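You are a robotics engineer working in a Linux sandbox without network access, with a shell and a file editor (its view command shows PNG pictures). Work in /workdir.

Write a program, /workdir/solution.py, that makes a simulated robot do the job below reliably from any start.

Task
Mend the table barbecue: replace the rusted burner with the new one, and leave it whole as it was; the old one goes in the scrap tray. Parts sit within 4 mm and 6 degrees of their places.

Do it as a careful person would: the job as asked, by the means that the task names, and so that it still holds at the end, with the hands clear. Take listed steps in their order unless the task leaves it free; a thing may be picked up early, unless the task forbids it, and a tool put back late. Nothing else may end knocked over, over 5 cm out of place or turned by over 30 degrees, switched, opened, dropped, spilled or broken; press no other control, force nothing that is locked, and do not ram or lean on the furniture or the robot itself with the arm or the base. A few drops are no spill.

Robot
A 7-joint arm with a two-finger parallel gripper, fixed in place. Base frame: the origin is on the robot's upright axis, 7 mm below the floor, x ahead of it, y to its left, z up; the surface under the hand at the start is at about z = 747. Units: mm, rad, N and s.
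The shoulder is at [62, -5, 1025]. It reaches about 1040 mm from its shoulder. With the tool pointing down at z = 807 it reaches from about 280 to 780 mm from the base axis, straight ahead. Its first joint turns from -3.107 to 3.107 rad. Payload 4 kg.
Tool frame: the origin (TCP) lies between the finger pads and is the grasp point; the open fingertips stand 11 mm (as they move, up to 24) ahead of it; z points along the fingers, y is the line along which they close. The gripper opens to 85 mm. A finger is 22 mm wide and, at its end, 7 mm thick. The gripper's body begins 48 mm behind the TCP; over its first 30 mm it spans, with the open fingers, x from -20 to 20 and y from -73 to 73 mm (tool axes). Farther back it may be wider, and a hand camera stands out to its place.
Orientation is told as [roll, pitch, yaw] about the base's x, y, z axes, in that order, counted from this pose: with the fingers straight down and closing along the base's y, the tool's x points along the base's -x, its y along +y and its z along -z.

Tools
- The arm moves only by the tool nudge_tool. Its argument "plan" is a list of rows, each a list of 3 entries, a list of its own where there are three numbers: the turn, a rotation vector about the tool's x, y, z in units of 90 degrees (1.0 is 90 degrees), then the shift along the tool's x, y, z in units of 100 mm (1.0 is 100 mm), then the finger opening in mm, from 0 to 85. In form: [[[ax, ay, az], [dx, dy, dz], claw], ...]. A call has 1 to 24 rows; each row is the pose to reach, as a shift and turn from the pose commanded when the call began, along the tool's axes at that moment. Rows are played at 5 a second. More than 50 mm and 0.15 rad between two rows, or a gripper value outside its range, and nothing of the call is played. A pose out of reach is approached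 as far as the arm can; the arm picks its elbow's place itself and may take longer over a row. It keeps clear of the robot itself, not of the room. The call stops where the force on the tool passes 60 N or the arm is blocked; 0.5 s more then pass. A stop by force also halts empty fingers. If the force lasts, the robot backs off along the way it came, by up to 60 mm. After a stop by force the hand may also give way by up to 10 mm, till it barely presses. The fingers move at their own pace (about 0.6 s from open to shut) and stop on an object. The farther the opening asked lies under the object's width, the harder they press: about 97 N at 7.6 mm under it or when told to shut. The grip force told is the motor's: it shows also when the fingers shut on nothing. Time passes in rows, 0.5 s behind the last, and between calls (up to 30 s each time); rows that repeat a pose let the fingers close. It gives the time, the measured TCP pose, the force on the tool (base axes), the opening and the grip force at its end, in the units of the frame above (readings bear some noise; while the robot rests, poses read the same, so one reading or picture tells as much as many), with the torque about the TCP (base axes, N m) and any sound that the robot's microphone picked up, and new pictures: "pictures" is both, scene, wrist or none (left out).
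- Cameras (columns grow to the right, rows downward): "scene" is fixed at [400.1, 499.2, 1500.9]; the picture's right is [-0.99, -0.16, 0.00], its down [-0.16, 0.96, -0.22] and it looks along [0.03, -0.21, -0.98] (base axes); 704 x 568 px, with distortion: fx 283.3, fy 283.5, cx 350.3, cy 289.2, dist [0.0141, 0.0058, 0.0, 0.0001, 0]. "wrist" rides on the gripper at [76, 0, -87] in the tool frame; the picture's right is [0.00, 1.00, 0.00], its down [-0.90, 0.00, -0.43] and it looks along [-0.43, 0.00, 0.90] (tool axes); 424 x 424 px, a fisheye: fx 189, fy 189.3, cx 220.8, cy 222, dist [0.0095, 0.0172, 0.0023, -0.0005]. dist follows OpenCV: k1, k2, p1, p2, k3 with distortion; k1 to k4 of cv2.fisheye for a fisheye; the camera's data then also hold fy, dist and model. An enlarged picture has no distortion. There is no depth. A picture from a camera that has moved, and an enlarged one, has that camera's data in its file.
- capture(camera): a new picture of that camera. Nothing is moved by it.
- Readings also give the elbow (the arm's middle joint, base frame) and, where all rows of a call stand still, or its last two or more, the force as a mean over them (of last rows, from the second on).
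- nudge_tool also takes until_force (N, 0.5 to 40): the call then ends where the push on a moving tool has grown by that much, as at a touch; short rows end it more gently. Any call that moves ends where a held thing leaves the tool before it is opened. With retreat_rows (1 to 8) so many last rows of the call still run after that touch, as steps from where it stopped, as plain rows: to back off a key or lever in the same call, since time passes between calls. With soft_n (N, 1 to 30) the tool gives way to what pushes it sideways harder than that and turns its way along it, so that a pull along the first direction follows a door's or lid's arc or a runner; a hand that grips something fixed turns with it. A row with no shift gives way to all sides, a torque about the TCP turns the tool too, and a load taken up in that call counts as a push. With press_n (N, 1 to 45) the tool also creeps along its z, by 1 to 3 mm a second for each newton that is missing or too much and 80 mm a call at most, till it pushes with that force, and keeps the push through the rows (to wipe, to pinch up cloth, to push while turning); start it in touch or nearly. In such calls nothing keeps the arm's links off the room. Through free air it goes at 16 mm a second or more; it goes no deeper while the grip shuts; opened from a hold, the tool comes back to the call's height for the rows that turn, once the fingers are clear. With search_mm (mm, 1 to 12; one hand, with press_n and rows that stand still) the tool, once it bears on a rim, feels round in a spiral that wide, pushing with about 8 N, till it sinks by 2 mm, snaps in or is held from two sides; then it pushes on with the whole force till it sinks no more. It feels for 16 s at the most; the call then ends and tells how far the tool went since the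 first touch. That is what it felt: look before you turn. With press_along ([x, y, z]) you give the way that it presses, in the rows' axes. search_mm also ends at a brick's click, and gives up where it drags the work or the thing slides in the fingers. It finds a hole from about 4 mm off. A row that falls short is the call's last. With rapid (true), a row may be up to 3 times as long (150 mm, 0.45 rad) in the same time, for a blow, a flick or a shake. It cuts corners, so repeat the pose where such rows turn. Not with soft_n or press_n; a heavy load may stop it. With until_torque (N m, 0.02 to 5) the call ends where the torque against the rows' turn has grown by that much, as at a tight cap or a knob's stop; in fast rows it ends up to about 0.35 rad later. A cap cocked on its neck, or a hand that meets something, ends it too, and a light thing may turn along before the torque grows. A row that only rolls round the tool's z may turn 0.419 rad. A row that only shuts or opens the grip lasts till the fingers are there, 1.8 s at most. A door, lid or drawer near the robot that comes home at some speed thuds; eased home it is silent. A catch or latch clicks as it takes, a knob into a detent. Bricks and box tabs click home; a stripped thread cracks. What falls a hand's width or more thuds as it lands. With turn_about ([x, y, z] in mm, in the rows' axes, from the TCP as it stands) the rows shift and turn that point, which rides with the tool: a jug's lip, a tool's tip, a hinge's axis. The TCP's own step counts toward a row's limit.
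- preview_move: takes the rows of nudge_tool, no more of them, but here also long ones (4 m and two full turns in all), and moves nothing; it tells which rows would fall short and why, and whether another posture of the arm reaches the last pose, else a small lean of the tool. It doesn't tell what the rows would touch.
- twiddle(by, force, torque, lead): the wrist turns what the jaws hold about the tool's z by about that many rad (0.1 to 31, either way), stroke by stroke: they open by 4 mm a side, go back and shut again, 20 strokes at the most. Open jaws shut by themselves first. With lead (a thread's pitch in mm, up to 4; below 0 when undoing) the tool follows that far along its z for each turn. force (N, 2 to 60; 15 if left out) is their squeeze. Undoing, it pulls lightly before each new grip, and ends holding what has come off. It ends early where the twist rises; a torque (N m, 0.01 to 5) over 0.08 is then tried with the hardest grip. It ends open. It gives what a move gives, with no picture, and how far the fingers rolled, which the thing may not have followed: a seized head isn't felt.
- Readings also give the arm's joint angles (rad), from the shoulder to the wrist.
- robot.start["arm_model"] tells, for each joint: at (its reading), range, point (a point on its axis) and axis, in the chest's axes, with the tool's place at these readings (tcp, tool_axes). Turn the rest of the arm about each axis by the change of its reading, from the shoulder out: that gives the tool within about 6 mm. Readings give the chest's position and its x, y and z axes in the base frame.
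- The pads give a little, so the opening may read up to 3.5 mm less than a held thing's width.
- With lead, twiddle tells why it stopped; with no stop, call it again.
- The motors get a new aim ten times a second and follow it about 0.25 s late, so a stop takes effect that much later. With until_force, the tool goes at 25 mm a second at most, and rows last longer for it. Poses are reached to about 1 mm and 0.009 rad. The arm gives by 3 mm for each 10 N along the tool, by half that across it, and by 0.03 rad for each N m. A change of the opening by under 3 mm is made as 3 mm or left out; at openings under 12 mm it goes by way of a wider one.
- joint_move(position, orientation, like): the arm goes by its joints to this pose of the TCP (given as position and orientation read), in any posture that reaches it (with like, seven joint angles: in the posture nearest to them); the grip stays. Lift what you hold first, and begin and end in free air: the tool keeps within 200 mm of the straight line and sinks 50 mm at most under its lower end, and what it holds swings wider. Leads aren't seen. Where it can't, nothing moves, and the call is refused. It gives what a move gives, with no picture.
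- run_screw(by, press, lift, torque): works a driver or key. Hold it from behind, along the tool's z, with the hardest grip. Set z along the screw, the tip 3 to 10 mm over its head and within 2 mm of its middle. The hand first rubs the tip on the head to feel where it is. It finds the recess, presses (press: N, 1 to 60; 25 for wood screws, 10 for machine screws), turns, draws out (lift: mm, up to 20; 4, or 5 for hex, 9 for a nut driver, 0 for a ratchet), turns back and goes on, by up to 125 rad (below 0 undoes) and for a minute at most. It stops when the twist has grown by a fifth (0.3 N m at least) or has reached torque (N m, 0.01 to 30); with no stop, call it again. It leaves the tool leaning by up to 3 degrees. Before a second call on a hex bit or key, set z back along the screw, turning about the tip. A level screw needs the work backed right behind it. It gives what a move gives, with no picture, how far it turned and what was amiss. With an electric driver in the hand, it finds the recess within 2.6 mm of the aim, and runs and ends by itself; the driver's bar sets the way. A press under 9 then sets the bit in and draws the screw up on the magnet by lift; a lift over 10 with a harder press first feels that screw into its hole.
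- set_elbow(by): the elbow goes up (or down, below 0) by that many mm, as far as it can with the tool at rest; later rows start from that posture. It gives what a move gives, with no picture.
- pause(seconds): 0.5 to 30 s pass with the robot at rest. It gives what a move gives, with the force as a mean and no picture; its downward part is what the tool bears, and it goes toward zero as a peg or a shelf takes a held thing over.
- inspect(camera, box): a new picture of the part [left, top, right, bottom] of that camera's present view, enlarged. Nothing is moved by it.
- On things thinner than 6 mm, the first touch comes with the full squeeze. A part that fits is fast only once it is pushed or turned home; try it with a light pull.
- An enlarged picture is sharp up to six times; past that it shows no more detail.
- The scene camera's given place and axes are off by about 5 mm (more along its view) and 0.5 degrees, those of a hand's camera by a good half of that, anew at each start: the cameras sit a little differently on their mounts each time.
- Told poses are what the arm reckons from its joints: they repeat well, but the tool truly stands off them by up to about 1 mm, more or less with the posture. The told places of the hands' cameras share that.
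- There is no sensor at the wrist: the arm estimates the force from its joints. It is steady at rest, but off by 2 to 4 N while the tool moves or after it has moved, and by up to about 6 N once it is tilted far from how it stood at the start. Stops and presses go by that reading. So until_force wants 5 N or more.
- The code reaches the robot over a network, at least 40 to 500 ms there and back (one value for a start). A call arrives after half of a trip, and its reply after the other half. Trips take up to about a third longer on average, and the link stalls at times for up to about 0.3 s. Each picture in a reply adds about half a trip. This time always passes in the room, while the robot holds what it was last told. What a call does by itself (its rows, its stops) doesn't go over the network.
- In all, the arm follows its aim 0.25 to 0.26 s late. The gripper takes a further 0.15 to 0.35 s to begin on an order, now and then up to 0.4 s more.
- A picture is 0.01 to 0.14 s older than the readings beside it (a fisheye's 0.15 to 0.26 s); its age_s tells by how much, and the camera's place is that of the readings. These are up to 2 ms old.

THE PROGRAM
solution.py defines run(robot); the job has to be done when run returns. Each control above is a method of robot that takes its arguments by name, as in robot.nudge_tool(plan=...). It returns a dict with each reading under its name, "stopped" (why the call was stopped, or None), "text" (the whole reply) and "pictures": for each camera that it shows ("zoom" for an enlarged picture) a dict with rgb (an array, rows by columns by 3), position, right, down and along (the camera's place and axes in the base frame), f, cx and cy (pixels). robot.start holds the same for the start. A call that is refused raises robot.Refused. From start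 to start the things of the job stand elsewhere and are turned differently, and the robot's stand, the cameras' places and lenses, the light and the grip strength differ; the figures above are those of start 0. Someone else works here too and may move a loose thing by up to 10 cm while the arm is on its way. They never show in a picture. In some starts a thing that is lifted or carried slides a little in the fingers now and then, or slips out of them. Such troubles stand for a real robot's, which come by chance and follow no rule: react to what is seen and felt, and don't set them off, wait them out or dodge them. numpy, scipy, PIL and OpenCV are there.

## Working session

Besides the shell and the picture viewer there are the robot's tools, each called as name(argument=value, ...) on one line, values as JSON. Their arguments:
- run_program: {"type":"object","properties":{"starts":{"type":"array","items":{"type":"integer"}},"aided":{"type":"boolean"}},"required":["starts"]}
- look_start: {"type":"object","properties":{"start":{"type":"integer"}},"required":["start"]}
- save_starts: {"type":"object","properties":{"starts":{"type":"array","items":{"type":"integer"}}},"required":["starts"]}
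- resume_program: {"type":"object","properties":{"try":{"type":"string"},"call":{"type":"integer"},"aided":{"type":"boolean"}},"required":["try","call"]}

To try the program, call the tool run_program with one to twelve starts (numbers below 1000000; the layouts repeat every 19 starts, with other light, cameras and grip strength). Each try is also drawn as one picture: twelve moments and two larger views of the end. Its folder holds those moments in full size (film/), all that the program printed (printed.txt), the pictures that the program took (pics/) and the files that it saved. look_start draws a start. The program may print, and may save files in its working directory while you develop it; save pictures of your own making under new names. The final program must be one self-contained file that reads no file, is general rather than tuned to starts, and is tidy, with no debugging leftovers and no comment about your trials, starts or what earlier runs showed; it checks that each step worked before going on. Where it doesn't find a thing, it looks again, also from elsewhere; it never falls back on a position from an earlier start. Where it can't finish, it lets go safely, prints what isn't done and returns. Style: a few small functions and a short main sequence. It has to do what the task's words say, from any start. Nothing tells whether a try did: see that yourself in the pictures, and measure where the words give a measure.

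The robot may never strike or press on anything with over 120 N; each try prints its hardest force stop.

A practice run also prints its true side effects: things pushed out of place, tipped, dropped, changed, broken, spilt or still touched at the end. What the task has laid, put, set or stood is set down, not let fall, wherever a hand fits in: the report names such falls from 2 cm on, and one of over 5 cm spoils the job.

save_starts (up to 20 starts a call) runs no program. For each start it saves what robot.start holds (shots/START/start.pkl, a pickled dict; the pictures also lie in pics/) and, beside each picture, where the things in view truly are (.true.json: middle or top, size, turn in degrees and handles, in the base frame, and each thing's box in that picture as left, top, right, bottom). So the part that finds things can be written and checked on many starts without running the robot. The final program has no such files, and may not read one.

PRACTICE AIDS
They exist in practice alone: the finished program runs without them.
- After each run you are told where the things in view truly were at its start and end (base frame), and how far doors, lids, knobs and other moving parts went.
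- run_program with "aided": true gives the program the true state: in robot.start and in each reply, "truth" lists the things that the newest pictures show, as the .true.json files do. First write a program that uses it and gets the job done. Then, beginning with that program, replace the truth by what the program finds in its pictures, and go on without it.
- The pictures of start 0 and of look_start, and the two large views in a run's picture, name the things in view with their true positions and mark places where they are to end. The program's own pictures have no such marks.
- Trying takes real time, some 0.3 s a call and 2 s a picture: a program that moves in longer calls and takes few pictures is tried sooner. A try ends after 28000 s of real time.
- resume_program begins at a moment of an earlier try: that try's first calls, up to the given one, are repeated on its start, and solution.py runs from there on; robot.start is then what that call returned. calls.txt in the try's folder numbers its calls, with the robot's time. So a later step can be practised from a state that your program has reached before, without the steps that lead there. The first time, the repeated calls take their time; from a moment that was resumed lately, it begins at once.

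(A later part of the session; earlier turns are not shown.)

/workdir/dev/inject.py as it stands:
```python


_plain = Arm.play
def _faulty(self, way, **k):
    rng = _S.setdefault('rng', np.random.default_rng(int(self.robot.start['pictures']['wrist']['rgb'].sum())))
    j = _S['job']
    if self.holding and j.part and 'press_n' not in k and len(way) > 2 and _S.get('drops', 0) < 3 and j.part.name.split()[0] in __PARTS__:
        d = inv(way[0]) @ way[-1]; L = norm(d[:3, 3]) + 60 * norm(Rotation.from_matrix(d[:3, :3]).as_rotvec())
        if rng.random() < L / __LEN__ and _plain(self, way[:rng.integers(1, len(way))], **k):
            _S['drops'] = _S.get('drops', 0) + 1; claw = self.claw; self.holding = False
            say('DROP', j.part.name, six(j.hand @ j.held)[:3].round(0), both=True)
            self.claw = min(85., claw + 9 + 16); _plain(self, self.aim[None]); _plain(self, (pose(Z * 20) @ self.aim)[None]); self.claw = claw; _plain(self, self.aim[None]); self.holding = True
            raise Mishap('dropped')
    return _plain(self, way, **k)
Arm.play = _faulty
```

```bash
cd /workdir && wc -l src/* && cat src/d_job.py
```

```text
   66 src/a_base.py
  288 src/b_vision.py
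  145 src/c_arm.py
  527 src/d_job.py
 1026 total


# ---------------------------------------------------------------- the parts

TABLE, FLOOR, BAY = -128.6, -95, 89.9
CLEAR = 62
UPRIGHT = facing(np.pi / 2)
ON_END = pose(axes=turn(X * np.pi / 2))
PIN_PLACE = pose((-310, -105, TABLE + 7))
PIN_TURN = pose(Z * 40) @ PIN_PLACE @ ON_END
TUBE_ROUTE = ((0, 8.65, 33), (0, 19.65, 18), (0, 19.65, 0))

# width, opening: across the grip, and of the fingers on their way there. depth: of the fingertips under the origin.
# rest: height of the origin when the part lies. seat, route: its place from the bay's middle, and the way in to that.
# sure, fair: scores of a fit that needs no further search, and of one that counts as a sighting.
Part = namedtuple("Part", "name shape width opening depth rest seat route sure fair")
GRATE = Part("grate", GRID, 28.9, 40, 8, 10.5, (0, 0, -11.4), ((0, 0, 20),), .45, .3)
TENT = Part("flame tent", ROOF, 56.4, 68, -1, 0, (0, 0, -46.3), ((0, 0, 42), (0, 0, 14)), .35, .2)
OLD = Part("rusted burner", RUST, 19, 32, 8, 9.5, (0, -8.65, -68.6), TUBE_ROUTE, .5, .3)
NEW = Part("new burner", STEEL, 19, 25, 8, 9.5, (0, -8.65, -68.6), TUBE_ROUTE, .36, .24)
PIN = Part("pin", PEG, 14, 24, 6, 7, (0, 96, -54), (), .5, .3)

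PATCH = RANDOM.uniform(-1, 1, (4000, 3))
SURVEY = [pose((20, -74, 121), facing(np.pi / 2, (.4, 0, 0))), pose((93, -19, 120), facing(2.87, (.1, .4, 0))),
          pose((-53, -19, 120), facing(.27, (.1, -.4, 0))), pose((280, 0, 110), UPRIGHT), pose((BAY, 0, 55), UPRIGHT)]
SEARCHES = [((12, 12, 8, .08, .05, .15), 3000), ((110, 110, 4, .03, .03, .7), 20000),
            ((110, 110, 4, .03, .03, np.pi), 30000), ((70, 70, 50, .4, .3, .7), 20000)]
ELSEWHERE = [(0, 0), (0, 30), (140, 0), (-140, 0), (0, -120), (0, 140), (0, 0)]
NUDGES = [(0, 0), (0, 0), (0, 1.5), (0, -1.5), (1.5, 0), (-1.5, 0), (0, 3), (0, -3)]
PROBINGS = sorted(((x * 1.6, y * 1.8 + x * .9 - .6) for x, y in product(range(-3, 4), range(-6, 7))),
                  key=lambda at: np.hypot(at[0] * 1.4, at[1] + .7))[:36]


def misfit(part, a, b):
    """How far any point of the part lies apart between two poses."""
    places = part.shape.probes[:, :3]
    return norm(points(a, places) - points(b, places), axis=1).max()


def seated(part, at, seat):
    """Pictures tell a part's height less well than its place."""
    return norm((at - seat)[:2, 3]) < 2.8 and misfit(part, at, seat) < 6


def over_bay(at, middle):
    return bool(abs(at[0, 3] - middle) < BAY and abs(at[1, 3]) < 132 and at[2, 3] < 0)


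# ---------------------------------------------------------------- the job

class Job:
    """Looks and moves in the barbecue's frame. A step returns True once it is done."""

    def __init__(self, robot):
        self.robot, self.arm = robot, Arm(robot)
        self.box, self.white, self.mount = np.eye(4), None, np.eye(4)
        self.middle, self.tray = BAY, pose((390, 0, TABLE))
        self.where, self.part, self.held = {}, None, None

    @property
    def size(self):
        return norm(self.box[:3, 0])

    @property
    def hand(self):
        return rigid(inv(self.box) @ self.arm.at)

    def ground(self, x, y):
        """The height of what stands fast at these places."""
        (a, b, _, c), (d, e, _, f) = inv(self.tray)[:2]
        inset = np.minimum(56 - abs(a * x + b * y + c), 146 - abs(d * x + e * y + f))
        return np.select([(abs(x - self.middle) < 87.2) & (abs(y) < 131.7), (abs(x) < 182.3) & (abs(y) < 137),
                          abs(inset - 2) < 5], [FLOOR, -8.5, TABLE + 35], TABLE)

    def sunk(self, part, poses):
        """For each pose, the share of the part that would be in the ground."""
        x, y, z = np.moveaxis(poses[:, :3, :3] @ part.shape.probes[::3, :3].T + poses[:, :3, 3:], 1, 0)
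        return (z < self.ground(x, y) + 3.5).mean(1)

    def levelled(self, part, at):
        """This pose, laid flat on the ground under it."""
        x, y, _ = point(at)
        return pose((x, y, self.ground(x, y) + part.rest), turn(Z * np.arctan2(at[1, 0], at[0, 0])))

    def seats(self, part):
        """The part's pose in the barbecue; the pin may be turned about its axis."""
        seat = pose(np.add(part.seat, X * self.middle))
        if part is not PIN:
            return [seat]
        return [seat @ pose(axes=turn(Z * angle)) @ ON_END for angle in (0, -.2, .2, -.4, .4, -.6, .6)]

    def spares(self, part):
        """Places where the part can wait, and be gripped as its seat asks."""
        if part is GRATE:
            return [pose((-self.middle * .98, 0, 1.6))]
        if part is TENT:
            return [pose((-self.middle * 1.05, 0, 4.1), turn(Z * .55))]
        if part is PIN:
            return [PIN_PLACE @ HALF_TURN @ pose(Z * tilt * 9, turn(X * -tilt) @ turn(Y * roll))
                    for tilt, roll in product((0, .3, .6, .9), (0, .4, -.4))]
        heading = turn(Z * np.pi * (self.where[part][1, 1] < 0))
        places = [pose((182.3 + gap / self.size, y, TABLE + 9.5), heading) for gap in (80, 76, 72) for y in (0, 50, -50)]
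        return [at for at in places if self.has_room(part, at @ self.grips(part)[0]) and not self.sunk(part, at[None])]

    def pinned(self):
        return distance(self.where[PIN], self.seats(PIN)[0]) < 13

    # moving

    def move(self, *goals, **options):
        return self.arm.move(*(rigid(self.box @ goal) for goal in goals), **options)

    def feel(self, goal, step=3, force=6):
        """Move until something is touched; tell whether the way was free."""
        return self.move(goal, step=step, until_force=force)

    def skim(self, goal):
        """Go to the goal at its own height, if the hand has room all the way; tell whether it got there."""
        self.move(raised(self.hand, goal[2, 3]), step=10)
        way = inv(self.box) @ self.arm.way([rigid(self.box @ goal)], 20)
        return all(self.has_room(self.part, rigid(hand)) for hand in way) and self.feel(goal, 10, 12)

    def travel(self, goal, height=CLEAR, then=()):
        """Go up, and across to above the goal, or as near to that as the arm reaches."""
        def above(at, level):
            return within_reach(rigid(self.box @ raised(at, level)))

        up = rigid(self.box @ raised(self.hand, 20))
        if self.part is None and np.trace((inv(self.hand) @ goal)[:3, :3]) < 2.6:
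            self.arm.move(up, above(self.hand, 130))
            self.arm.swing(above(goal, 130))
            up = self.arm.at
        if not self.arm.move(up, above(self.hand, height), above(goal, height), *(rigid(self.box @ at) for at in then)):
            raise Mishap("the arm did not get there")

    def has_room(self, part, hand):
        """Whether the arm reaches this grip, and the hand gets to within a few mm of it without touching."""
        x, y, z = points(hand, hull(part.opening * self.size) / self.size - 6 * Z).T
        return all(z > self.ground(x, y)) and posture(rigid(self.box @ hand)) is not None

    # looking

    def picture(self):
        picture = self.robot.capture(camera="wrist")["pictures"]["wrist"]
        return View(picture, self.white, self.mount, self.arm.reply["opening"], self.arm.at)

    def look(self):
        """A view in the barbecue's frame, which the rim in that view sets right."""
        view = self.picture()
        self.box, _ = fit_rim([view], self.box, [2, 2, 0, .01, 0])
        view.frame = inv(self.box) @ view.frame
        return view

    def look_from(self, x, y, z=CLEAR):
        self.travel(pose((x, np.clip(y, -170, 110), z), UPRIGHT))
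        if self.part is None:
            self.arm.grip(85)
        return self.look()

    def search(self, part, views, guess):
        """The likeliest pose of a part that lies about, and its score."""
        best, top = guess, -1
        for spread, tries in SEARCHES:
            at, score = locate(part.shape, views, guess, np.multiply(spread, [1, 1, 1, 1, part.width > 20, 1]), tries,
                               penalty=lambda poses: self.sunk(part, poses))
            if score > top + .04:
                best, top = at, score
            if top > part.sure:
                break
        flat = self.levelled(part, best)
        if misfit(part, best, flat) < 14 or part is PIN:
            at, score = locate(part.shape, views, flat, (4, 4, 0, 0, 0, .05))
            best = at if score > top * .85 else best
        return (best @ HALF_TURN if part.width > 20 and best[1, 1] < 0 else best), top

    def find(self, part):
        """The part's pose, seen from close by. The search starts where it was last."""
        for shift in ELSEWHERE:
            guess = self.levelled(part, pose((*shift, 0)) @ self.where[part]) if any(shift) else self.where[part]
            for _ in range(3):
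                x, y = guess[:2, 3] + RANDOM.uniform(-8, 8, 2)
                height = np.clip(guess[2, 3] + 140, CLEAR, 95)
                views = [self.look_from(x + aside, y - 65, height) for aside in (70 * np.sign(x), 0)]
                guess, score = self.search(part, views, guess)
                if score < part.fair:
                    break
                self.where[part] = guess
                if norm(guess[:2, 3] - (x, y)) < 60:
                    return guess
        raise Mishap(f"the {part.name} is not to be seen")

    def find_tray(self):
        for shift in ELSEWHERE:
            x, y = self.tray[:2, 3] + shift
            tray, score = locate(BOWL, [self.look_from(x, y - 70, 110)], pose(point(self.tray)),
                                 [130, 130, 0, 0, 0, 1, .15, .15], 12000, 3)
            if score > .45:
                self.tray = tray
                if norm(tray[:2, 3] - (x, y)) < 40:
                    return rigid(tray)
        raise Mishap("the scrap tray is not to be seen")

    def check_hold(self):
        """See how the part sits in the fingers now, and give its pose. The fingers hide most of the pin."""
        part = self.part
        if part is not PIN:
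            view, guess = self.look(), self.hand @ self.held
            spread = (0, 15, 3, .04) if part is OLD else (1, 15, 8, .2, .03, .01)
            at, score = locate(part.shape, [view], guess, spread,
                               penalty=lambda poses: .06 * ramp(abs((inv(guess) @ poses)[:, 1, 3]), 4, 20))
            if score < part.fair * .6:
                raise Mishap(f"the {part.name} is not in the hand as it should be")
            self.held = inv(self.hand) @ at
        return self.hand @ self.held

    # handling

    def grips(self, part):
        """Poses of the hand on the part. The first is the one for its seat, the others are makeshifts."""
        spots = [(-4, -np.pi / 4), (0, 0), (-2, -.4), (2, .4), (4, .7)] if part is PIN else [
            (0, 0), (40, 0), (-40, 0), (-80, 0)]
        reach = tips(part.width * self.size) / self.size
        return [pose(Y * along, turn(X * pitch) @ turn(Y * roll) @ UPRIGHT)
                @ pose(Z * (part.depth / np.cos(pitch) - 11 * abs(np.tan(pitch)) - reach))
                for roll in sorted(np.linspace(-.54, .54, 19), key=abs) for along, pitch in spots]

    def choose(self, part, starts, goals, grips):
        """The first start, goal and grip for which the hand has room at both ends, or None."""
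        return next(((start, goal, grip) for grip, start, goal in product(grips, starts, goals)
                     if self.has_room(part, start @ grip) and self.has_room(part, goal @ grip)), None)

    def reach_for(self, part, goal):
        """Bring the open fingers round the part."""
        near = goal @ pose(Z * -18)
        self.arm.grip(part.opening * self.size)
        self.travel(near)
        if not (self.feel(near, 10, 10) and self.feel(goal)):
            if distance(self.hand, goal) > 9:
                raise Mishap(f"something is in the way to the {part.name}")
            self.arm.grip(part.width * self.size + 2)  # leaning fingers get deeper when they are less open
            self.feel(goal, 1.5)

    def take(self, part, at, grip):
        self.reach_for(part, at @ grip)
        short = point(inv(self.hand) @ at @ grip) * [1, 0, 1]
        self.arm.grip(part.width * self.size - 9, holding=True)
        self.part, self.held = part, pose(short) @ inv(grip)
        if abs(self.arm.reply["opening"] - part.width * self.size) > 3.5:
            raise Mishap(f"the fingers missed the {part.name}")
        if misfit(part, self.check_hold(), at) > 14:
            raise Mishap(f"the {part.name} has moved")

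    def drag(self, part, at):
        """With open fingers, draw a part that is too near a wall for a grip away from that wall."""
        plan = self.choose(part, [at], [at], [grip @ pose(Z * -6) for grip in self.grips(part)])
        if plan:
            self.reach_for(part, at @ plan[2])
            away = at[:3, 0] * -np.sign(plan[2][0, 2])
            self.feel(pose(away * 22 + Z) @ self.hand, 3, 8)
            self.move(self.hand @ pose(Z * -18), step=6)

    def lift_out(self):
        """Lead the held part out of the bay, backward along its way in."""
        at = self.hand @ self.held
        seat = pose(np.add(self.part.seat, X * self.middle))
        for offset in self.part.route[::-1]:
            stage = pose(offset) @ seat @ (HALF_TURN if at[1, 1] < 0 else np.eye(4))
            if stage[2, 3] > at[2, 3] - 4 and not self.feel(stage @ inv(self.held), 5, 16):
                raise Mishap(f"the {self.part.name} catches on something")

    def carry(self, goal):
        """Bring the held part over the goal. For a short way over the bare table it is hardly lifted."""
        at, hand = self.hand @ self.held, goal @ inv(self.held)
        short = max(at[2, 3], goal[2, 3]) < TABLE + 60 and misfit(self.part, at, goal) < 150
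        if short and self.skim(raised(hand, TABLE + 45)):
            return
        if self.part is TENT and distance(at, goal) > 120:
            askew = pose(X * self.middle, self.spares(TENT)[0][:3, :3])  # so it bridges the gap beside the burner
            self.travel(askew @ inv(self.held), 45)
        if self.part is PIN:
            self.travel(hand, 85, [hand if goal is PIN_TURN else pose(Z * 45) @ hand])
        else:
            self.travel(hand, 45)
        self.check_hold()

    def lay(self, goal):
        """Carry the held part to the goal and set it down; where it meets something early, try farther along."""
        self.carry(goal)
        for along in 0, 0, 6, -6:
            hand = goal @ pose(Y * along) @ inv(self.held)
            if along:
                self.move(raised(hand, self.hand[2, 3] + 6))
            if self.feel(pose(Z * 10) @ hand, 10, 8):
                self.feel(pose(Z * -15) @ hand, 2, 5)
                break
        return distance(self.release(), goal) < 20

    def release(self):
        """Ease off, open, and draw the fingers away; give the pose that the part is left in."""
        part, hand = self.part, self.hand
        self.where[part], self.part = hand @ self.held, None
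        self.arm.move(pose(Z * np.clip(self.arm.reply["contact_force"][2] * .3, 0, 6)) @ self.arm.aim)
        self.arm.grip(part.opening * self.size)
        self.move(hand @ pose(Z * -18), step=6)
        return self.where[part]

    def recover(self):
        """After a mishap, set down what the hand holds, or note where it fell."""
        part = self.part
        self.arm.note(self.robot.pause(seconds=1))
        try:
            if part and self.arm.reply["opening"] > self.arm.claw + 2.5:
                self.feel(pose(Z * -220) @ self.hand, 4)
                self.release()
        except Mishap:
            pass
        if self.part:
            self.where[part], self.part = self.hand @ self.held, None
            if part is not PIN or not self.pinned():
                self.where[part] = self.levelled(part, self.where[part])
            if over_bay(self.where[part], self.middle) and part is not PIN:
                self.where[part][2, 3] = part.seat[2]
            self.arm.grip(part.opening * self.size)

    def pick(self, part, at, goals, exact=False):
        """Take the part up for one of the goals, and give that. Where a seat's grip has no room, only shift the part."""
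        grips = self.grips(part)
        plan = self.choose(part, [at], goals, grips[:1] if exact else grips)
        shift = None if plan else self.choose(part, [at], self.spares(part), grips)
        plan = plan or shift or part is not PIN and self.choose(part, [at], goals, grips)
        if not plan:
            self.drag(part, at)
            raise Mishap(f"there is no room to grip the {part.name}")
        _, goal, grip = plan
        self.take(part, at, grip)
        if over_bay(at, self.middle) and part is not PIN:
            self.lift_out()
        if shift:
            self.lay(goal)
            raise Mishap(f"the {part.name} needs a new grip")
        return goal

    def insert(self, seat):
        """Lead the held part along its way in; where it catches, back off and try a little aside."""
        part = self.part
        stages = [pose(offset) @ seat for offset in part.route]
        way = -np.array(part.route[-1]) / norm(part.route[-1])
        self.carry(stages[0])
        self.feel(stages[0] @ inv(self.held), 8, 8)
        at = self.check_hold()
        for aside, along in NUDGES:
            nudge = pose(aside * X + along * np.cross(X, way))
            passed = max(1, sum(stage[2, 3] > at[2, 3] - 3 for stage in stages))
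            self.move(nudge @ stages[passed - 1] @ inv(self.held), step=6)
            all(self.feel(nudge @ stage @ inv(self.held), 3, 7) for stage in stages[passed:] + [seat])
            at = self.check_hold()
            if misfit(part, at, seat) < 3.5:
                self.feel(seat @ inv(self.held))
                return
        raise Mishap(f"the {part.name} does not go in")

    def pin_height(self):
        """How far the held pin is above its seat."""
        return (self.hand @ self.held)[2, 3] - PIN.seat[2]

    def probe(self, seat, x, y, height):
        """Lower the held pin from this offset to its seat until it touches; give its height then."""
        above = pose((x, y, height)) @ seat @ inv(self.held)
        self.move(raised(self.hand, above[2, 3]), above, step=5, until_force=10)
        self.feel(pose(Z * -22) @ above, 1.5, 5)
        return self.pin_height()

    def find_holes(self, seat):
        """Probe for the hole in the burner's tab, then, with the tab in tow, for the one in the shelf under it."""
        self.carry(seat)
        self.feel(pose(Z * 30) @ seat @ inv(self.held), 8, 8)
        self.look()
        tab = self.probe(seat, 8, 0, 30)
        return all(self.pin_height() < floor or any(self.probe(seat, x, y, hover) < floor for x, y in PROBINGS)
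                   for hover, floor in ((tab + 4, tab - 2), (tab - 2.2, tab - 4.3)))

    def work_pin(self, force):
        """Wiggle the held pin in or out as far as it goes; give its height then."""
        for _ in range(10):
            before = self.pin_height()
            self.arm.wiggle(point(self.arm.at @ pose(point(self.held) * self.size)), force)
            if self.pin_height() > (before - .4 if force > 0 else 19):
                break
        return self.pin_height()

    # steps

    def survey(self):
        """Find the barbecue, the camera's true place on the hand, and the bay that has flakes of rust in it."""
        scene = View(self.robot.capture(camera="scene")["pictures"]["scene"])
        box, _ = locate(FIREBOX, [scene], pose((400, 0, 872)), [400, 750, 0, 0, 0, np.pi / 2, .08], 40000, 12)
        self.box = rigid(box @ HALF_TURN if point(inv(box), *SHOULDER)[1] > 0 else box)
        self.arm.grip(85)
        self.arm.swing(within_reach(self.box @ pose((0, -8, 175), UPRIGHT)))
        view = self.picture()
        self.white = view.sample(View(view.picture).rgb, points(self.box, PATCH * [130, 90, 0]))
        views = [View(view.picture, self.white, opening=85, hand=view.hand)]
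        self.box, score = locate(RIM, views, self.box, [50, 50, 20, 0, 0, .2, .1], 20000)
        if score < .25:
            self.arm.swing(pose((450, -np.sign(self.box[1, 3]) * 250, 1100), facing(0)))
            raise Mishap("the barbecue is not to be seen")
        for hand in SURVEY:
            self.arm.move(within_reach(rigid(self.box @ hand)))
            views.append(self.picture())
        views = self.calibrate(views)
        self.middle = max(-BAY, BAY, key=lambda x: sum(
            view.sample(view.layers(rusty, 1), points(self.box, PATCH * [60, 100, 0] + [x, 0, -40]))[0] for view in views))
        self.where = {part: self.seats(part)[0] for part in (GRATE, TENT, OLD, PIN)}
        self.where[NEW] = pose((260, 0, TABLE + NEW.rest))
        return True

    def calibrate(self, views):
        def remounted():
            return [View(view.picture, self.white, self.mount, 85, view.hand) for view in views]

        self.mount = find_mount([View(view.picture, self.white, hand=view.hand) for view in views])
        self.box, _ = locate(RIM, remounted(), self.box, [15, 15, 20, 0, 0, .05, .08], 4000)
        self.box, _ = fit_rim(remounted(), self.box, [10, 10, 10, .05, .05])
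        self.arm.grip(17 * self.size)
        reach = tips(17 * self.size) / self.size
        self.feel(pose((BAY, 0, reach + 3), UPRIGHT), 8, 8)
        if self.feel(pose((BAY, 0, reach - 20), UPRIGHT), 1.5):
            raise Mishap("the grate is not where it showed")
        self.box = self.box @ pose(Z * (self.hand[2, 3] - reach + 8.9))
        self.box, turned = fit_rim(remounted(), self.box, [10, 10, 0, .05, .05], .004)
        self.mount = self.mount @ turned
        return remounted()

    def take_off(self, part):
        return self.lay(self.pick(part, self.find(part), self.spares(part)))

    def park_pin(self):
        self.carry(PIN_TURN)
        return self.lay(self.spares(PIN)[0])

    def draw_pin(self):
        seats = self.seats(PIN)
        if not self.pinned():
            at = self.find(PIN)
            return not over_bay(at, self.middle) or self.lay(self.pick(PIN, at, self.spares(PIN)))
        plan = self.choose(PIN, seats, [PIN_TURN], self.grips(PIN)[:1])
        if not plan:
            raise Mishap("the pin is out of reach")
        self.take(PIN, plan[0], plan[2])
        if self.work_pin(-12) < 19:
            raise Mishap("the pin does not come out")
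        return self.park_pin()

    def scrap(self):
        bed = pose(Z * (4 + OLD.rest))
        tray = self.find_tray()
        at = self.find(OLD)
        if all(abs(points(inv(self.tray) @ at, RUST.probes[:, :3])).max(0) < (54, 144, 32)):
            return True
        self.pick(OLD, at, [tray @ bed, tray @ HALF_TURN @ bed][::1 if at[1, 1] > 0 else -1])
        self.lay(self.find_tray() @ (bed if at[1, 1] > 0 else HALF_TURN @ bed))
        return False

    def fit(self, part):
        at, seats = self.find(part), self.seats(part)
        if seated(part, at, seats[0]):
            return True
        self.insert(self.pick(part, at, seats, exact=True))
        self.release()
        return False

    def fit_pin(self):
        if not self.pinned():
            at = self.find(PIN)
            seat = self.pick(PIN, at, self.seats(PIN), exact=True)
            if distance(at, PIN_PLACE) < 120:
                self.skim(PIN_TURN @ inv(self.held))
            if not self.find_holes(seat) or self.work_pin(16) > 9:
                self.work_pin(-12)
                self.park_pin()
                self.attempt(self.fit, NEW)
                raise Mishap("the pin does not go into its hole")
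            self.release()
        return self.press_pin()

    def press_pin(self):
        """Press on the pin's head with one fingertip, and feel that it is down."""
        corner = np.array([11, 9.5, tips(12)]) / self.size
        slant = turn(X * .3) @ UPRIGHT
        corner[0] *= -1
        top = pose(point(self.seats(PIN)[0], y=13), slant) @ pose(-corner)
        self.arm.grip(12)
        self.travel(top)
        self.feel(pose(Z * 16) @ top, 10, 8)
        self.feel(pose(Z * -12) @ top, 2, 28)
        return abs(self.hand[2, 3] - top[2, 3]) < 2.5

    def attempt(self, step, *arguments):
        """Repeat a step until it is done; give None, or what went wrong last."""
        trouble = "it does not sit as it should"
        for _ in range(10):
            try:
                if step(*arguments):
                    return None
            except (Mishap, self.robot.Refused) as mishap:
                trouble = str(mishap)
                self.recover()
        return trouble


def run(robot):
    job = Job(robot)
    steps = [("find the barbecue", job.survey),
             ("take off the grate", job.take_off, GRATE),
             ("take out the flame tent", job.take_off, TENT),
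             ("draw the pin", job.draw_pin),
             ("put the rusted burner in the scrap tray", job.scrap),
             ("fit the new burner", job.fit, NEW),
             ("pin the burner", job.fit_pin),
             ("put the flame tent back", job.fit, TENT),
             ("put the grate back", job.fit, GRATE)]
    for done, (_, *step) in enumerate(steps):
        trouble = job.attempt(*step)
        if trouble:
            print(f"Stopped, as {trouble}. Not done: " + "; ".join(name for name, *_ in steps[done:]))
            break
    job.arm.move(pose(Z * 80) @ job.arm.at, step=10, until_force=15)
```

```bash
cd /workdir && cat src/a_base.py src/c_arm.py && cat dev/build.py dev/ed.py
```

```text
"""Replace the rusted burner of the table barbecue, and put the barbecue together again.

Every part is found by fitting its outline to pictures of the hand's camera. A pose is a 4 x 4
matrix that includes the part's scale. Model sizes are in mm at scale 1, in the barbecue's frame:
origin in the middle of the rim, x to the right, y to the back, z up. Parts lie along their y.
"""
from collections import namedtuple
from itertools import product

import cv2
import numpy as np
from numpy.linalg import inv, norm
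from scipy.optimize import least_squares
from scipy.spatial.transform import Rotation

X, Y, Z = np.eye(3)
RANDOM = np.random.default_rng(0)


# ---------------------------------------------------------------- geometry

def turn(vector):
    return Rotation.from_rotvec(vector).as_matrix()


def wrap(angle):
    return (angle + np.pi) % (2 * np.pi) - np.pi


def ramp(value, zero, one):
    return np.clip((value - zero) / (one - zero), 0, 1)


def pose(place=(0, 0, 0), axes=np.eye(3)):
    matrix = np.eye(4)
    matrix[:3, :3], matrix[:3, 3] = axes, place
    return matrix


def rigid(frame):
    return pose(frame[:3, 3], frame[:3, :3] / norm(frame[:3, :3], axis=0))


def raised(frame, height):
    return pose(Z * max(height - frame[2, 3], 0)) @ frame


def distance(a, b):
    return norm(a[:3, 3] - b[:3, 3])


def point(frame, x=0., y=0., z=0.):
    return (frame @ [x, y, z, 1])[:3]


def points(frame, places):
    return places @ frame[:3, :3].T + frame[:3, 3]


def offsets(rows):
    """Poses from rows of shift (3), turn (3), growth and stretch along y."""
    poses = np.tile(np.eye(4), (len(rows), 1, 1))
    poses[:, :3, :3] = turn(rows[:, 3:6]) * np.exp(rows[:, 6, None, None] + rows[:, 7, None, None] * Y)
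    poses[:, :3, 3] = rows[:, :3]
    return poses



# ---------------------------------------------------------------- the arm

DOWN = np.diag([-1., 1, -1])
SHOULDER = np.array([60., 0, 1025])
UPPER_ARM, FOREARM, WRIST = 421, 314, 310
LIMITS = np.array([2.95, 2.1, 2.95, 2.5, 2.95, 1.95, 2.98])


class Mishap(Exception):
    """A step went wrong; it may be tried again."""


def facing(heading, lean=(0, 0, 0)):
    """The axes of a hand that points down with its camera toward that heading, and is then leant."""
    return turn(lean) @ turn(Z * (heading + np.pi)) @ DOWN


def coordinates(hand):
    """A hand's pose as place (3), lean (3) and heading."""
    across = np.cross(hand[:3, 2], Z)
    lean = across / (norm(across) + 1e-9) * np.arctan2(norm(across), -hand[2, 2])
    x, y, _ = turn(-lean) @ hand[:3, 0]
    return np.r_[hand[:3, 3], lean, np.arctan2(y, x)]


def unwound(row, joints):
    """The heading of these coordinates, in the full turn that the wrist is in at those joint angles."""
    near = np.arctan2(row[1], row[0] - SHOULDER[0]) + joints[4] + joints[6]
    return near + wrap(row[6] - near)


def posture(hand):
    """Joint angles that reach this pose with the elbow high, or None."""
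    wrist = point(hand, z=-WRIST) - SHOULDER
    reach = norm(wrist)
    if not 255 < reach < 703:
        return None
    line = wrist / reach
    rise = np.arccos((UPPER_ARM ** 2 + reach ** 2 - FOREARM ** 2) / (2 * UPPER_ARM * reach))
    highest = turn(np.cross(line, Z) / norm(line[:2]) * rise) @ line
    for swing in sorted(np.linspace(-1.2, 1.2, 13), key=lambda swing: abs(swing - .6 * (hand[2, 2] > -.8))):
        elbow = turn(line * swing) @ highest
        side = np.sign(elbow[:2] @ wrist[:2])
        first = np.arctan2(elbow[1] * side, elbow[0] * side), np.arccos(elbow[2]) * side
        x, y, z = Rotation.from_euler("ZY", first).inv().apply(wrist - UPPER_ARM * elbow)
        second = np.arctan2(y, x), np.arccos(z / FOREARM)
        forearm = Rotation.from_euler("ZY", first) * Rotation.from_euler("ZY", second)
        a, b, c = (forearm.inv() * Rotation.from_matrix(hand[:3, :3])).as_euler("ZYZ")
        joints = np.array([*first, -second[0], second[1], -a, b, wrap(np.pi - c)])
        if all(abs(joints) < LIMITS):
            return joints
    return None


def within_reach(hand):
    """This pose, drawn toward the middle of the arm's reach as far as need be."""
    out = (point(hand, z=-WRIST) - SHOULDER) * [1, 1, 0]
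    nearer = (pose(out * (420 / norm(out) - 1) * share) @ hand for share in np.linspace(0, 1, 40))
    return next((near for near in nearer if posture(near) is not None), hand)


def tips(opening):
    """How far the fingertips stand ahead of the TCP."""
    return np.sqrt(57.15 ** 2 - (opening / 2 - 6) ** 2) - 33


def hull(opening):
    """Points on the outside of the hand and its camera."""
    depths, marks = np.arange(0, 300, 6), [0, 6, 54, 85, 100, 125]
    thick = np.interp(depths, marks, [11, 11, 20, 22, 38, 50])
    wide = np.interp(depths, marks, [opening / 2 + 7, opening / 2 + 12, 49, 67.5, 67.5, 50])
    return np.vstack([np.c_[a * thick, b * wide, tips(opening) - depths] for a, b in product((-1, 0, 1), (-1, 1))]
                     + list(product((65, 100), (-30, 30), (-88, -122))))


class Arm:
    """Moves to poses in the base frame. `at` is where the hand is, `aim` where it was sent."""

    def __init__(self, robot):
        self.robot, self.claw, self.holding = robot, 85., False
        self.note(robot.start)
        self.aim = self.at

    def note(self, reply):
        self.reply = reply
        self.at = pose(reply["position"], Rotation.from_euler("xyz", reply["orientation"]).as_matrix() @ DOWN)

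    def play(self, way, **options):
        """Go through up to 24 poses; tell whether the hand got to the end unstopped."""
        plan = [[(Rotation.from_matrix(row[:3, :3]).as_rotvec() * 2 / np.pi).tolist(), (point(row) / 100).tolist(),
                 self.claw] for row in inv(self.aim) @ way]
        self.note(self.robot.nudge_tool(plan=plan, pictures="none", **options))
        stopped = self.reply["stopped"]
        sent, got = coordinates(way[-1]), coordinates(self.at)
        lag = np.r_[(got - sent)[:6], wrap(got[6] - sent[6])]
        if stopped or "press_n" in options:
            sent += lag
        elif norm(self.reply["contact_force"]) < 8:
            sent += lag * (1 if norm(lag[:3]) > 1.5 or norm(lag[3:]) > .02 else .4)
        self.aim = pose(sent[:3], facing(sent[6], sent[3:6]))
        if stopped and "left the tool" in stopped and self.holding:
            raise Mishap("the part slipped out")
        return not stopped and norm(lag[:3]) < 15

    def way(self, goals, step):
        """Poses on straight lines through the goals. A big turn takes the way round that the wrist has room for."""
        start, rows = coordinates(self.aim), []
        start[6] = unwound(start, self.reply["joint angles"])
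        for goal in goals:
            end = coordinates(goal)
            joints = posture(goal) if abs(wrap(end[6] - start[6])) > .6 else None
            end[6] = start[6] + wrap(end[6] - start[6]) if joints is None else unwound(end, joints)
            count = max(norm((end - start)[:3]) / step, norm((end - start)[3:]) / .11)
            rows.extend(np.linspace(start, end, int(count) + 2))
            start = end
        return np.array([pose(row[:3], facing(row[6], row[3:6])) for row in rows[1:]])

    def move(self, *goals, step=40, **options):
        way = self.way(goals, step)
        return all(self.play(way[i:i + 24], **options) for i in range(0, len(way), 24))

    def swing(self, goal):
        """Go to the goal by the joints, which also brings the elbow up."""
        joints = posture(goal)
        if joints is None:
            raise Mishap("a place is out of reach")
        angles = Rotation.from_matrix(goal[:3, :3] @ DOWN).as_euler("xyz").tolist()
        try:
            self.note(self.robot.joint_move(position=point(goal).tolist(), orientation=angles, like=joints.tolist()))
            self.aim = self.at
        except self.robot.Refused:
            self.move(goal)

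    def grip(self, opening, holding=False):
        self.holding = holding
        if opening != self.claw:
            self.claw = float(opening)
            self.play(self.aim[None])

    def wiggle(self, pivot, force):
        """Twist to and fro about an upright line while pushing down, or with a force under 0 pulling up."""
        twists = [pose(pivot, turn(Z * angle)) @ pose(-pivot) for angle in [.13, 0, -.13, 0] * 5 + [0, 0]]
        self.play(twists @ self.aim, press_n=abs(force), press_along=(-np.sign(force) * self.aim[2, :3]).tolist())
import sys,pickle,numpy as np
s=''.join(open(f'/workdir/src/{f}.py').read() for f in ('a_base','b_vision','c_arm','d_job'))
if len(sys.argv)>1:
    GT=[(G@np.diag([1.0017]*3+[1])).round(5).tolist() for G in pickle.load(open('/workdir/dev/gt.pkl','rb')).values()]
    s+=open('/workdir/dev/wrap.py').read().replace('__GT__',repr(GT))
if len(sys.argv)>2: s+=open('/workdir/dev/inject.py').read().replace('__LEN__',sys.argv[2]).replace('__PARTS__',repr(sys.argv[3]))
open('/workdir/solution.py','w').write(s); compile(s,'s','exec'); print(len(s.split('\n')),'lines')
def sub(f,*pairs):
    s=open(f).read()
    for a,b in zip(pairs[::2],pairs[1::2]):
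        assert s.count(a)==1,(s.count(a),a)
        s=s.replace(a,b)
    open(f,'w').write(s)
def fn(f,name,new):
    import re
    s=open(f).read()
    m=re.search(r'^( *)def '+name+r'\(.*?\n(?=\n+(\1(def|@|#|class) ?|\S)|\Z)',s,re.S|re.M); assert m,name
    open(f,'w').write(s[:m.start()]+new.lstrip('\n')+s[m.end():])
A,B,C,D=[f'/workdir/src/{f}.py' for f in ('a_base','b_vision','c_arm','d_job')]
```

```bash
cd /workdir && cat src/b_vision.py
```

```text
# ---------------------------------------------------------------- pictures

class View:
    """One picture with its camera. What the hand covers counts as unseen."""

    def __init__(self, picture, white=None, mount=np.eye(4), opening=None, hand=None):
        self.picture, self.opening, self.hand = picture, opening, hand
        axes = np.column_stack([picture[k] for k in ("right", "down", "along")])
        self.frame = pose(picture["position"], axes) @ mount
        self.rgb = np.float32(picture["rgb"])
        if white is not None:
            self.rgb *= np.float32(np.mean(white) / white)
        self.cache = {}

    def pixels(self, x, y, z):
        """Column and row of points given in the camera's axes."""
        lens = self.picture
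        k = [np.float32(k) for k in lens.get("dist", (0, 0))]
        off = np.hypot(x, y) + 1e-6
        bend = np.arctan2(off, z)
        if lens.get("model") != "fisheye":
            bend = np.tan(np.minimum(bend, 1.2))
        gain = bend * (1 + bend ** 2 * (k[0] + k[1] * bend ** 2)) / off
        return (np.float32(lens["cx"] + lens["f"] * gain * x),
                np.float32(lens["cy"] + lens.get("fy", lens["f"]) * gain * y))

    def project(self, points):
        return self.pixels(*((points - point(self.frame)) @ self.frame[:3, :3]).T)

    def sample(self, image, places):
        columns, rows = np.int32(self.project(places)).clip(0, min(image.shape[:2]) - 1)
        return image[rows, columns].mean(0)

    def mask(self):
        rows, columns = np.indices(self.rgb.shape[:2])
        if self.opening is None:
            return np.ones(rows.shape)
        aside = abs(columns - self.picture["cx"])
        fingers = (rows > 234 + self.opening / 7 + ramp(aside - self.opening * .7, 25, 150) * 90)
        between = (aside < self.opening * .66) & (rows < 328)
        return (np.hypot(rows - 212, columns - 212) < 206) & (between | ~fingers)

    def layers(self, likeness, blur):
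        """Per pixel: how well it fits a part's colour, its lightness, its warmth, and whether it is seen."""
        if (likeness, blur) not in self.cache:
            red, green, blue = np.moveaxis(np.log(cv2.GaussianBlur(self.rgb, (0, 0), .6) + 6), 2, 0)
            light = (red + green + blue) / 3
            stack = np.float32(np.dstack([likeness(light, red - green, green - blue), light, red - blue]))
            self.cache[likeness, blur] = np.float32(np.dstack([cv2.GaussianBlur(stack, (0, 0), blur), self.mask()]))
        return self.cache[likeness, blur]


def anything(light, red, yellow):
    return np.ones_like(light)


def grey(light, red, yellow):
    return ramp(abs(red + yellow - .05), .38, .15)


def reddish(light, red, yellow):
    return (np.exp(red) - 1 - (1 - np.exp(-yellow)) * 1.1) * np.exp(light - (red - yellow) / 3 - 4.2) * 3


def rusty(light, red, yellow):
    return ramp(red, .22, .45)


def blue(light, red, yellow):
    return ramp(red + yellow, 0, -.35)


def golden(light, red, yellow):
    return np.maximum(yellow - red, 0) * np.exp(light - 4.6) * 2


def striped(light, red, yellow):
    detail = abs(light - cv2.GaussianBlur(light, (0, 0), 3))
    return ramp(cv2.GaussianBlur(detail, (0, 0), 4), .11, .2)


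def by_colour(inner, outer):
    return inner[..., 0] - outer[..., 0]


def by_step(inner, outer):
    return np.tanh(inner[..., 0] - outer[..., 0])


def by_ridge(inner, outer):
    return np.tanh(np.minimum(inner[..., 0], 1.5) - abs(outer[..., 0]))


def by_lightness(inner, outer):
    return np.tanh((inner[..., 1] - outer[..., 1]) * 1.5) * inner[..., 0]


def by_shine(inner, outer):
    step = inner - outer
    return np.tanh(np.maximum(step[..., 1] * 1.5, step[..., 1] * .3) + step[..., 0]) * inner[..., 0]


def by_change(inner, outer):
    step = inner - outer
    return np.tanh(np.hypot(step[..., 1] * 2, step[..., 2] * 3)) * inner[..., 0]


# ---------------------------------------------------------------- outlines

class Shape:
    """Outlines, each as (probes, likeness, contrast), and the offsets at which they look much the same.

    A probe is place (3), direction (3), radius and weight.
    """

    def __init__(self, coarse, *outlines, twins=(np.eye(4),)):
        self.coarse, self.twins = coarse, np.array(twins)
        self.outlines = [(np.float32(probes), likeness, contrast) for probes, likeness, contrast in outlines]
        self.probes = np.vstack([probes for probes, _, _ in self.outlines])


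def edge(start, end, count, radius=0., weight=1.):
    """Probes along an edge that has the part on its left, or along one side of a rod."""
    start, end = np.array(start, float), np.array(end, float)
    return [[*(start + (end - start) * (i + .5) / count), *((end - start) / norm(end - start)), radius, weight]
            for i in range(count)]


def rod(start, end, count, radius, weight=1.):
    return edge(start, end, count, radius, weight) + edge(end, start, count, radius, weight)


def path(corners, counts, weight=1.):
    return [p for a, b, count in zip(corners, corners[1:], counts) for p in edge(a, b, count, 0, weight)]


def rectangle(x, y, z, across, along):
    return path([(x, -y, z), (x, y, z), (-x, y, z), (-x, -y, z), (x, -y, z)], [along, across] * 2)


def band(probes, radius):
    return [[*p[:3], *np.multiply(p[3:6], side), radius, p[7]] for side in (1, -1) for p in probes]


HALF_TURN = pose(axes=turn(Z * np.pi))
PAD_EDGES = [p for a, b in ((43.4, 49.1), (-49.1, -43.4)) for p in edge((11, a, 6), (11, a, -26.5), 10)
             + edge((11, b, -26.5), (11, b, 6), 10) + edge((11, a, -26.5), (11, b, -26.5), 4)]
BARS = ([p for x in np.linspace(-83.5, 83.5, 8) for p in rod((x, -130, 0), (x, 130, 0), 8, 2.5)]
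        + [p for y in (-91, 91) for p in rod((-83.5, y, -4.5), (83.5, y, -4.5), 7, 2.3, 2)])
EAVES = edge((28.4, -102, 11), (28.4, 102, 11), 24) + edge((-28.4, 102, 11), (-28.4, -102, 11), 24)
GABLES = (path([(18, 121.5, 15), (0, 121.5, 22), (-18, 121.5, 15)], [7, 7])
          + path([(-18, -121.5, 15), (0, -121.5, 22), (18, -121.5, 15)], [7, 7]))
SMOOTH = ([p for x in (-17, -9, 9, 17) for p in edge((x, -110, 17), (x, 110, 17), 10, 0, -.7)]
          + [p for y in range(-108, 109, 12) for p in edge((-20, y, 18), (20, y, 18), 2, 0, -.7)])
TUBE = rod((0, -117, 0), (0, 62, 0), 18, 9.2) + edge((-6, -119, 0), (6, -119, 0), 3)
TAB = path([(8, 64, 2), (13.05, 76, 2), (13.05, 117.1, 2), (-13.05, 117.1, 2), (-13.05, 76, 2), (-8, 64, 2)],
           [4, 6, 6, 6, 4])
NECK = path([(-7.5, 64, 2), (-3, 70, 3), (3, 70, 3), (7.5, 64, 2)], [2, 3, 2])
HOLES = (band([[0, 104.65, 2, np.cos(a), np.sin(a), 0, 0, -2] for a in np.arange(4) * np.pi / 4], 3.25)
         + band([[x, y, 8, 1, 0, 0, 0, -.5] for x in (-5.2, 5.2) for y in np.linspace(-52.3, 53.2, 16)], 1.2))
HEAD = rod((0, -12, 0), (0, 12, 0), 5, 7) + edge((-5, -13, 0), (5, -13, 0), 3) + edge((5, 13, 0), (-5, 13, 0), 3)
SHANK = rod((0, -30, 0), (0, -16, 0), 4, 2.3)

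PADS = Shape(2.5, (PAD_EDGES, anything, by_lightness))
FIREBOX = Shape(30, (rectangle(179, 134, 0, 8, 6), striped, by_colour))
RIM = Shape(5, (band(rectangle(180.75, 135.4, 0, 44, 34), 1.5), reddish, by_ridge))
GRID = Shape(5, (BARS, grey, by_lightness), twins=[pose(X * 23.86 * k) for k in (-2, -1, 1, 2)])
ROOF = Shape(6, (EAVES + SMOOTH, grey, by_change), (GABLES, grey, by_shine))
RUST = Shape(8, (TUBE + TAB, rusty, by_colour))
STEEL = Shape(7, (TUBE, grey, by_colour), (TAB + NECK, grey, by_shine), (HOLES, anything, by_lightness),
              twins=[pose(Y * 7 * k) for k in (-2, -1, 1, 2)] + [HALF_TURN])
PEG = Shape(6, (HEAD, golden, by_step), (SHANK, grey, by_shine), twins=[HALF_TURN])
BOWL = Shape(14, (rectangle(56, 146, 35, 8, 16), blue, by_colour))


def probes_seen(probes, view, poses):
    """For each pose, the probes' places in the camera's axes, and the way out of the part across the line of sight."""
    placed = np.float32(inv(view.frame) @ poses)
    x, y, z = places = np.moveaxis(placed[:, :3, :3] @ probes[:, :3].T + placed[:, :3, 3:], 1, 0)
    a, b, c = np.moveaxis(placed[:, :3, :3] @ probes[:, 3:6].T, 1, 0)
    out = np.array([y * c - z * b, z * a - x * c, x * b - y * a])
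    return places, out * norm(placed[:, :3, :1], axis=1) / (norm(out, axis=0) + 1e-6)


def rate(shape, view, poses, reach):
    """How well the shape at each pose fits the picture, probing that far to either side of its outlines."""
    total = 0
    for probes, likeness, contrast in shape.outlines:
        places, out = probes_seen(probes, view, poses)
        radius, weight = probes[:, 6], probes[:, 7]
        layers = view.layers(likeness, round(.4 + reach * .2, 1))
        inner, outer = (cv2.remap(layers, *view.pixels(*(places + out * np.float32(d))), cv2.INTER_LINEAR)
                        for d in (np.where(radius > 0, np.maximum(radius - reach, 0), -reach), radius + reach))
        total += (contrast(inner, outer) * np.minimum(inner[..., 3], outer[..., 3])) @ weight
    return total / abs(shape.probes[:, 7]).sum()


def unit_steps(shape, views, at, spread, reach):
    """Offsets within the spread, each of which moves the outline in the pictures by about that reach."""
    nudged = at @ offsets(np.vstack([np.zeros(8), np.diag(spread) / 100]))
    moves = np.hstack([((places[:, 1:] - places[:, :1]) * out[:, :1]).sum(0) * 100 / reach
                       for places, out in (probes_seen(shape.probes, view, nudged) for view in views)])
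    return np.linalg.cholesky(inv(moves @ moves.T / moves.shape[1] + 4 * np.eye(8))).T * spread


def polish(score, best, steps):
    """Climb to the top of the score by sampling ever closer around the best samples."""
    cover = np.eye(8)
    for _ in range(12):
        samples = RANDOM.multivariate_normal(np.zeros(8), cover, 150)
        elite = samples[np.argsort(-score(best @ offsets(samples @ steps)))[:25]]
        cover = .4 * cover + .6 * elite.T @ elite / len(elite)
        best = best @ offsets(elite.mean(0, keepdims=True) @ steps)[0]
    return best


def locate(shape, views, guess, spread, tries=1500, fine=1.4, penalty=lambda poses: 0):
    """The best pose within about that spread (shift, turn, growth, stretch) of the guess, and its score."""
    spread = np.r_[spread, np.zeros(8 - len(spread))]

    def score(poses, reach=fine):
        sideways, lengthways, _, height = (inv(guess) @ poses)[:, 2].T
        doubt = norm(np.c_[height, lengthways, sideways] / (spread[2:5] + .01), axis=1) ** 2
        return np.concatenate([np.mean([rate(shape, view, some, reach) for view in views], 0) - penalty(some)
                               for some in np.array_split(poses, len(poses) // 2000 + 1)]) - .025 * doubt

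    poses = guess @ offsets(RANDOM.uniform(-1, 1, (tries, 8)) * spread * RANDOM.choice([.1, .3, 1, 1], (tries, 8)))
    poses = poses[np.argsort(-score(poses, shape.coarse))[:int(tries ** .5 / 4) + 8]]
    for reach in np.geomspace(shape.coarse, fine, 5)[[0, 0, 1, 1, 2, 3, 3, 4, 4, 4]]:
        draws = RANDOM.standard_t(2, (60, 8)) * (RANDOM.random((60, 8)) < .5) * np.linspace(0, 1.5, 60)[:, None]
        near = np.array([at @ offsets(draws.clip(-6, 6) @ unit_steps(shape, views, at, spread, reach)) for at in poses])
        near[:, 1:1 + len(shape.twins)] = poses[:, None] @ shape.twins
        scores = score(near.reshape(-1, 4, 4), reach).reshape(-1, 60)
        keep = np.argsort(-scores.max(1))[:max(10, len(poses) * 9 // 10)]
        poses = near[keep, scores.argmax(1)[keep]]
    poses = np.array([polish(score, at, unit_steps(shape, views, at, spread, fine * .7)) for at in [guess, *poses[:2]]])
    return poses[score(poses).argmax()], score(poses).max()


def rim_marks(view, box, reach):
    """Points of the rim, where the middle of its red band shows near each, and the way across the band."""
    places, ways = RIM.probes[:len(RIM.probes) // 2, :3], RIM.probes[:len(RIM.probes) // 2, 3:6]
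    at = np.array(view.project(points(box, places)))
    along = np.array(view.project(points(box, places + ways))) - at
    along /= norm(along, axis=0)
    across = np.array([-along[1], along[0]])
    steps = np.arange(-reach, reach + .1, .25)
    lines = at[..., None] + across[..., None] * steps
    cuts = np.mean([cv2.remap(view.layers(reddish, .6), *np.float32(lines + along[..., None] * i), cv2.INTER_CUBIC)
                    for i in range(-2, 3)], 0)
    red, top = cuts[..., 0], cuts[..., 0].max(1)
    inside = (np.cross(ways, Z) * (point(inv(box) @ view.frame) - places)).sum(1) < 0
    good = inside & (cuts[..., 3].min(1) > .95) & (top > .4) & (red[:, [0, -1]].max(1) < .35 * top)
    weights = np.maximum(red - .6 * top[:, None], 1e-9)
    return places[good], (at + across * (weights @ steps) / weights.sum(1))[:, good], across[:, good]


def fit_rim(views, box, doubt, tilt=1e-6):
    """The barbecue's pose, and the camera's turn about the fingers, that fit the rim in all views."""
    doubt = np.r_[np.maximum(doubt, 1e-6), [tilt] * 3]
    pivot = pose((0, 18, 98))

    def changed(x):
        box_row, turn_row = np.insert((x * doubt)[:5], [3, 3, 5], 0), (x * doubt)[5:]
        return box @ offsets(box_row[None])[0], pivot @ pose(axes=turn(turn_row)) @ inv(pivot)

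    def as_seen(view, x):
        moved, turned = changed(x)
        return view.frame @ inv(view.frame @ turned) @ moved

    def misses(x):
        return np.concatenate([x * .5] + [((view.project(points(as_seen(view, x), places)) - at) * across).sum(0)
                                          for view, (places, at, across) in zip(views, marks)])

    x = np.zeros(8)
    for reach in 7, 5:
        marks = [rim_marks(view, as_seen(view, x), reach) for view in views]
        x = least_squares(lambda y: misses(y - 9), x + 9, loss="soft_l1", f_scale=.4, diff_step=.002).x - 9
    return changed(x)


def find_mount(views):
    """The camera's shift from its told place, from where the open fingers show."""
    riding = [View(view.picture, mount=inv(view.frame) @ inv(view.hand) @ view.frame) for view in views]
    fingers, _ = locate(PADS, riding, np.eye(4), [10, 10, 12], 3000, .8)
    return pose(-point(fingers) @ riding[0].frame[:3, :3])
```

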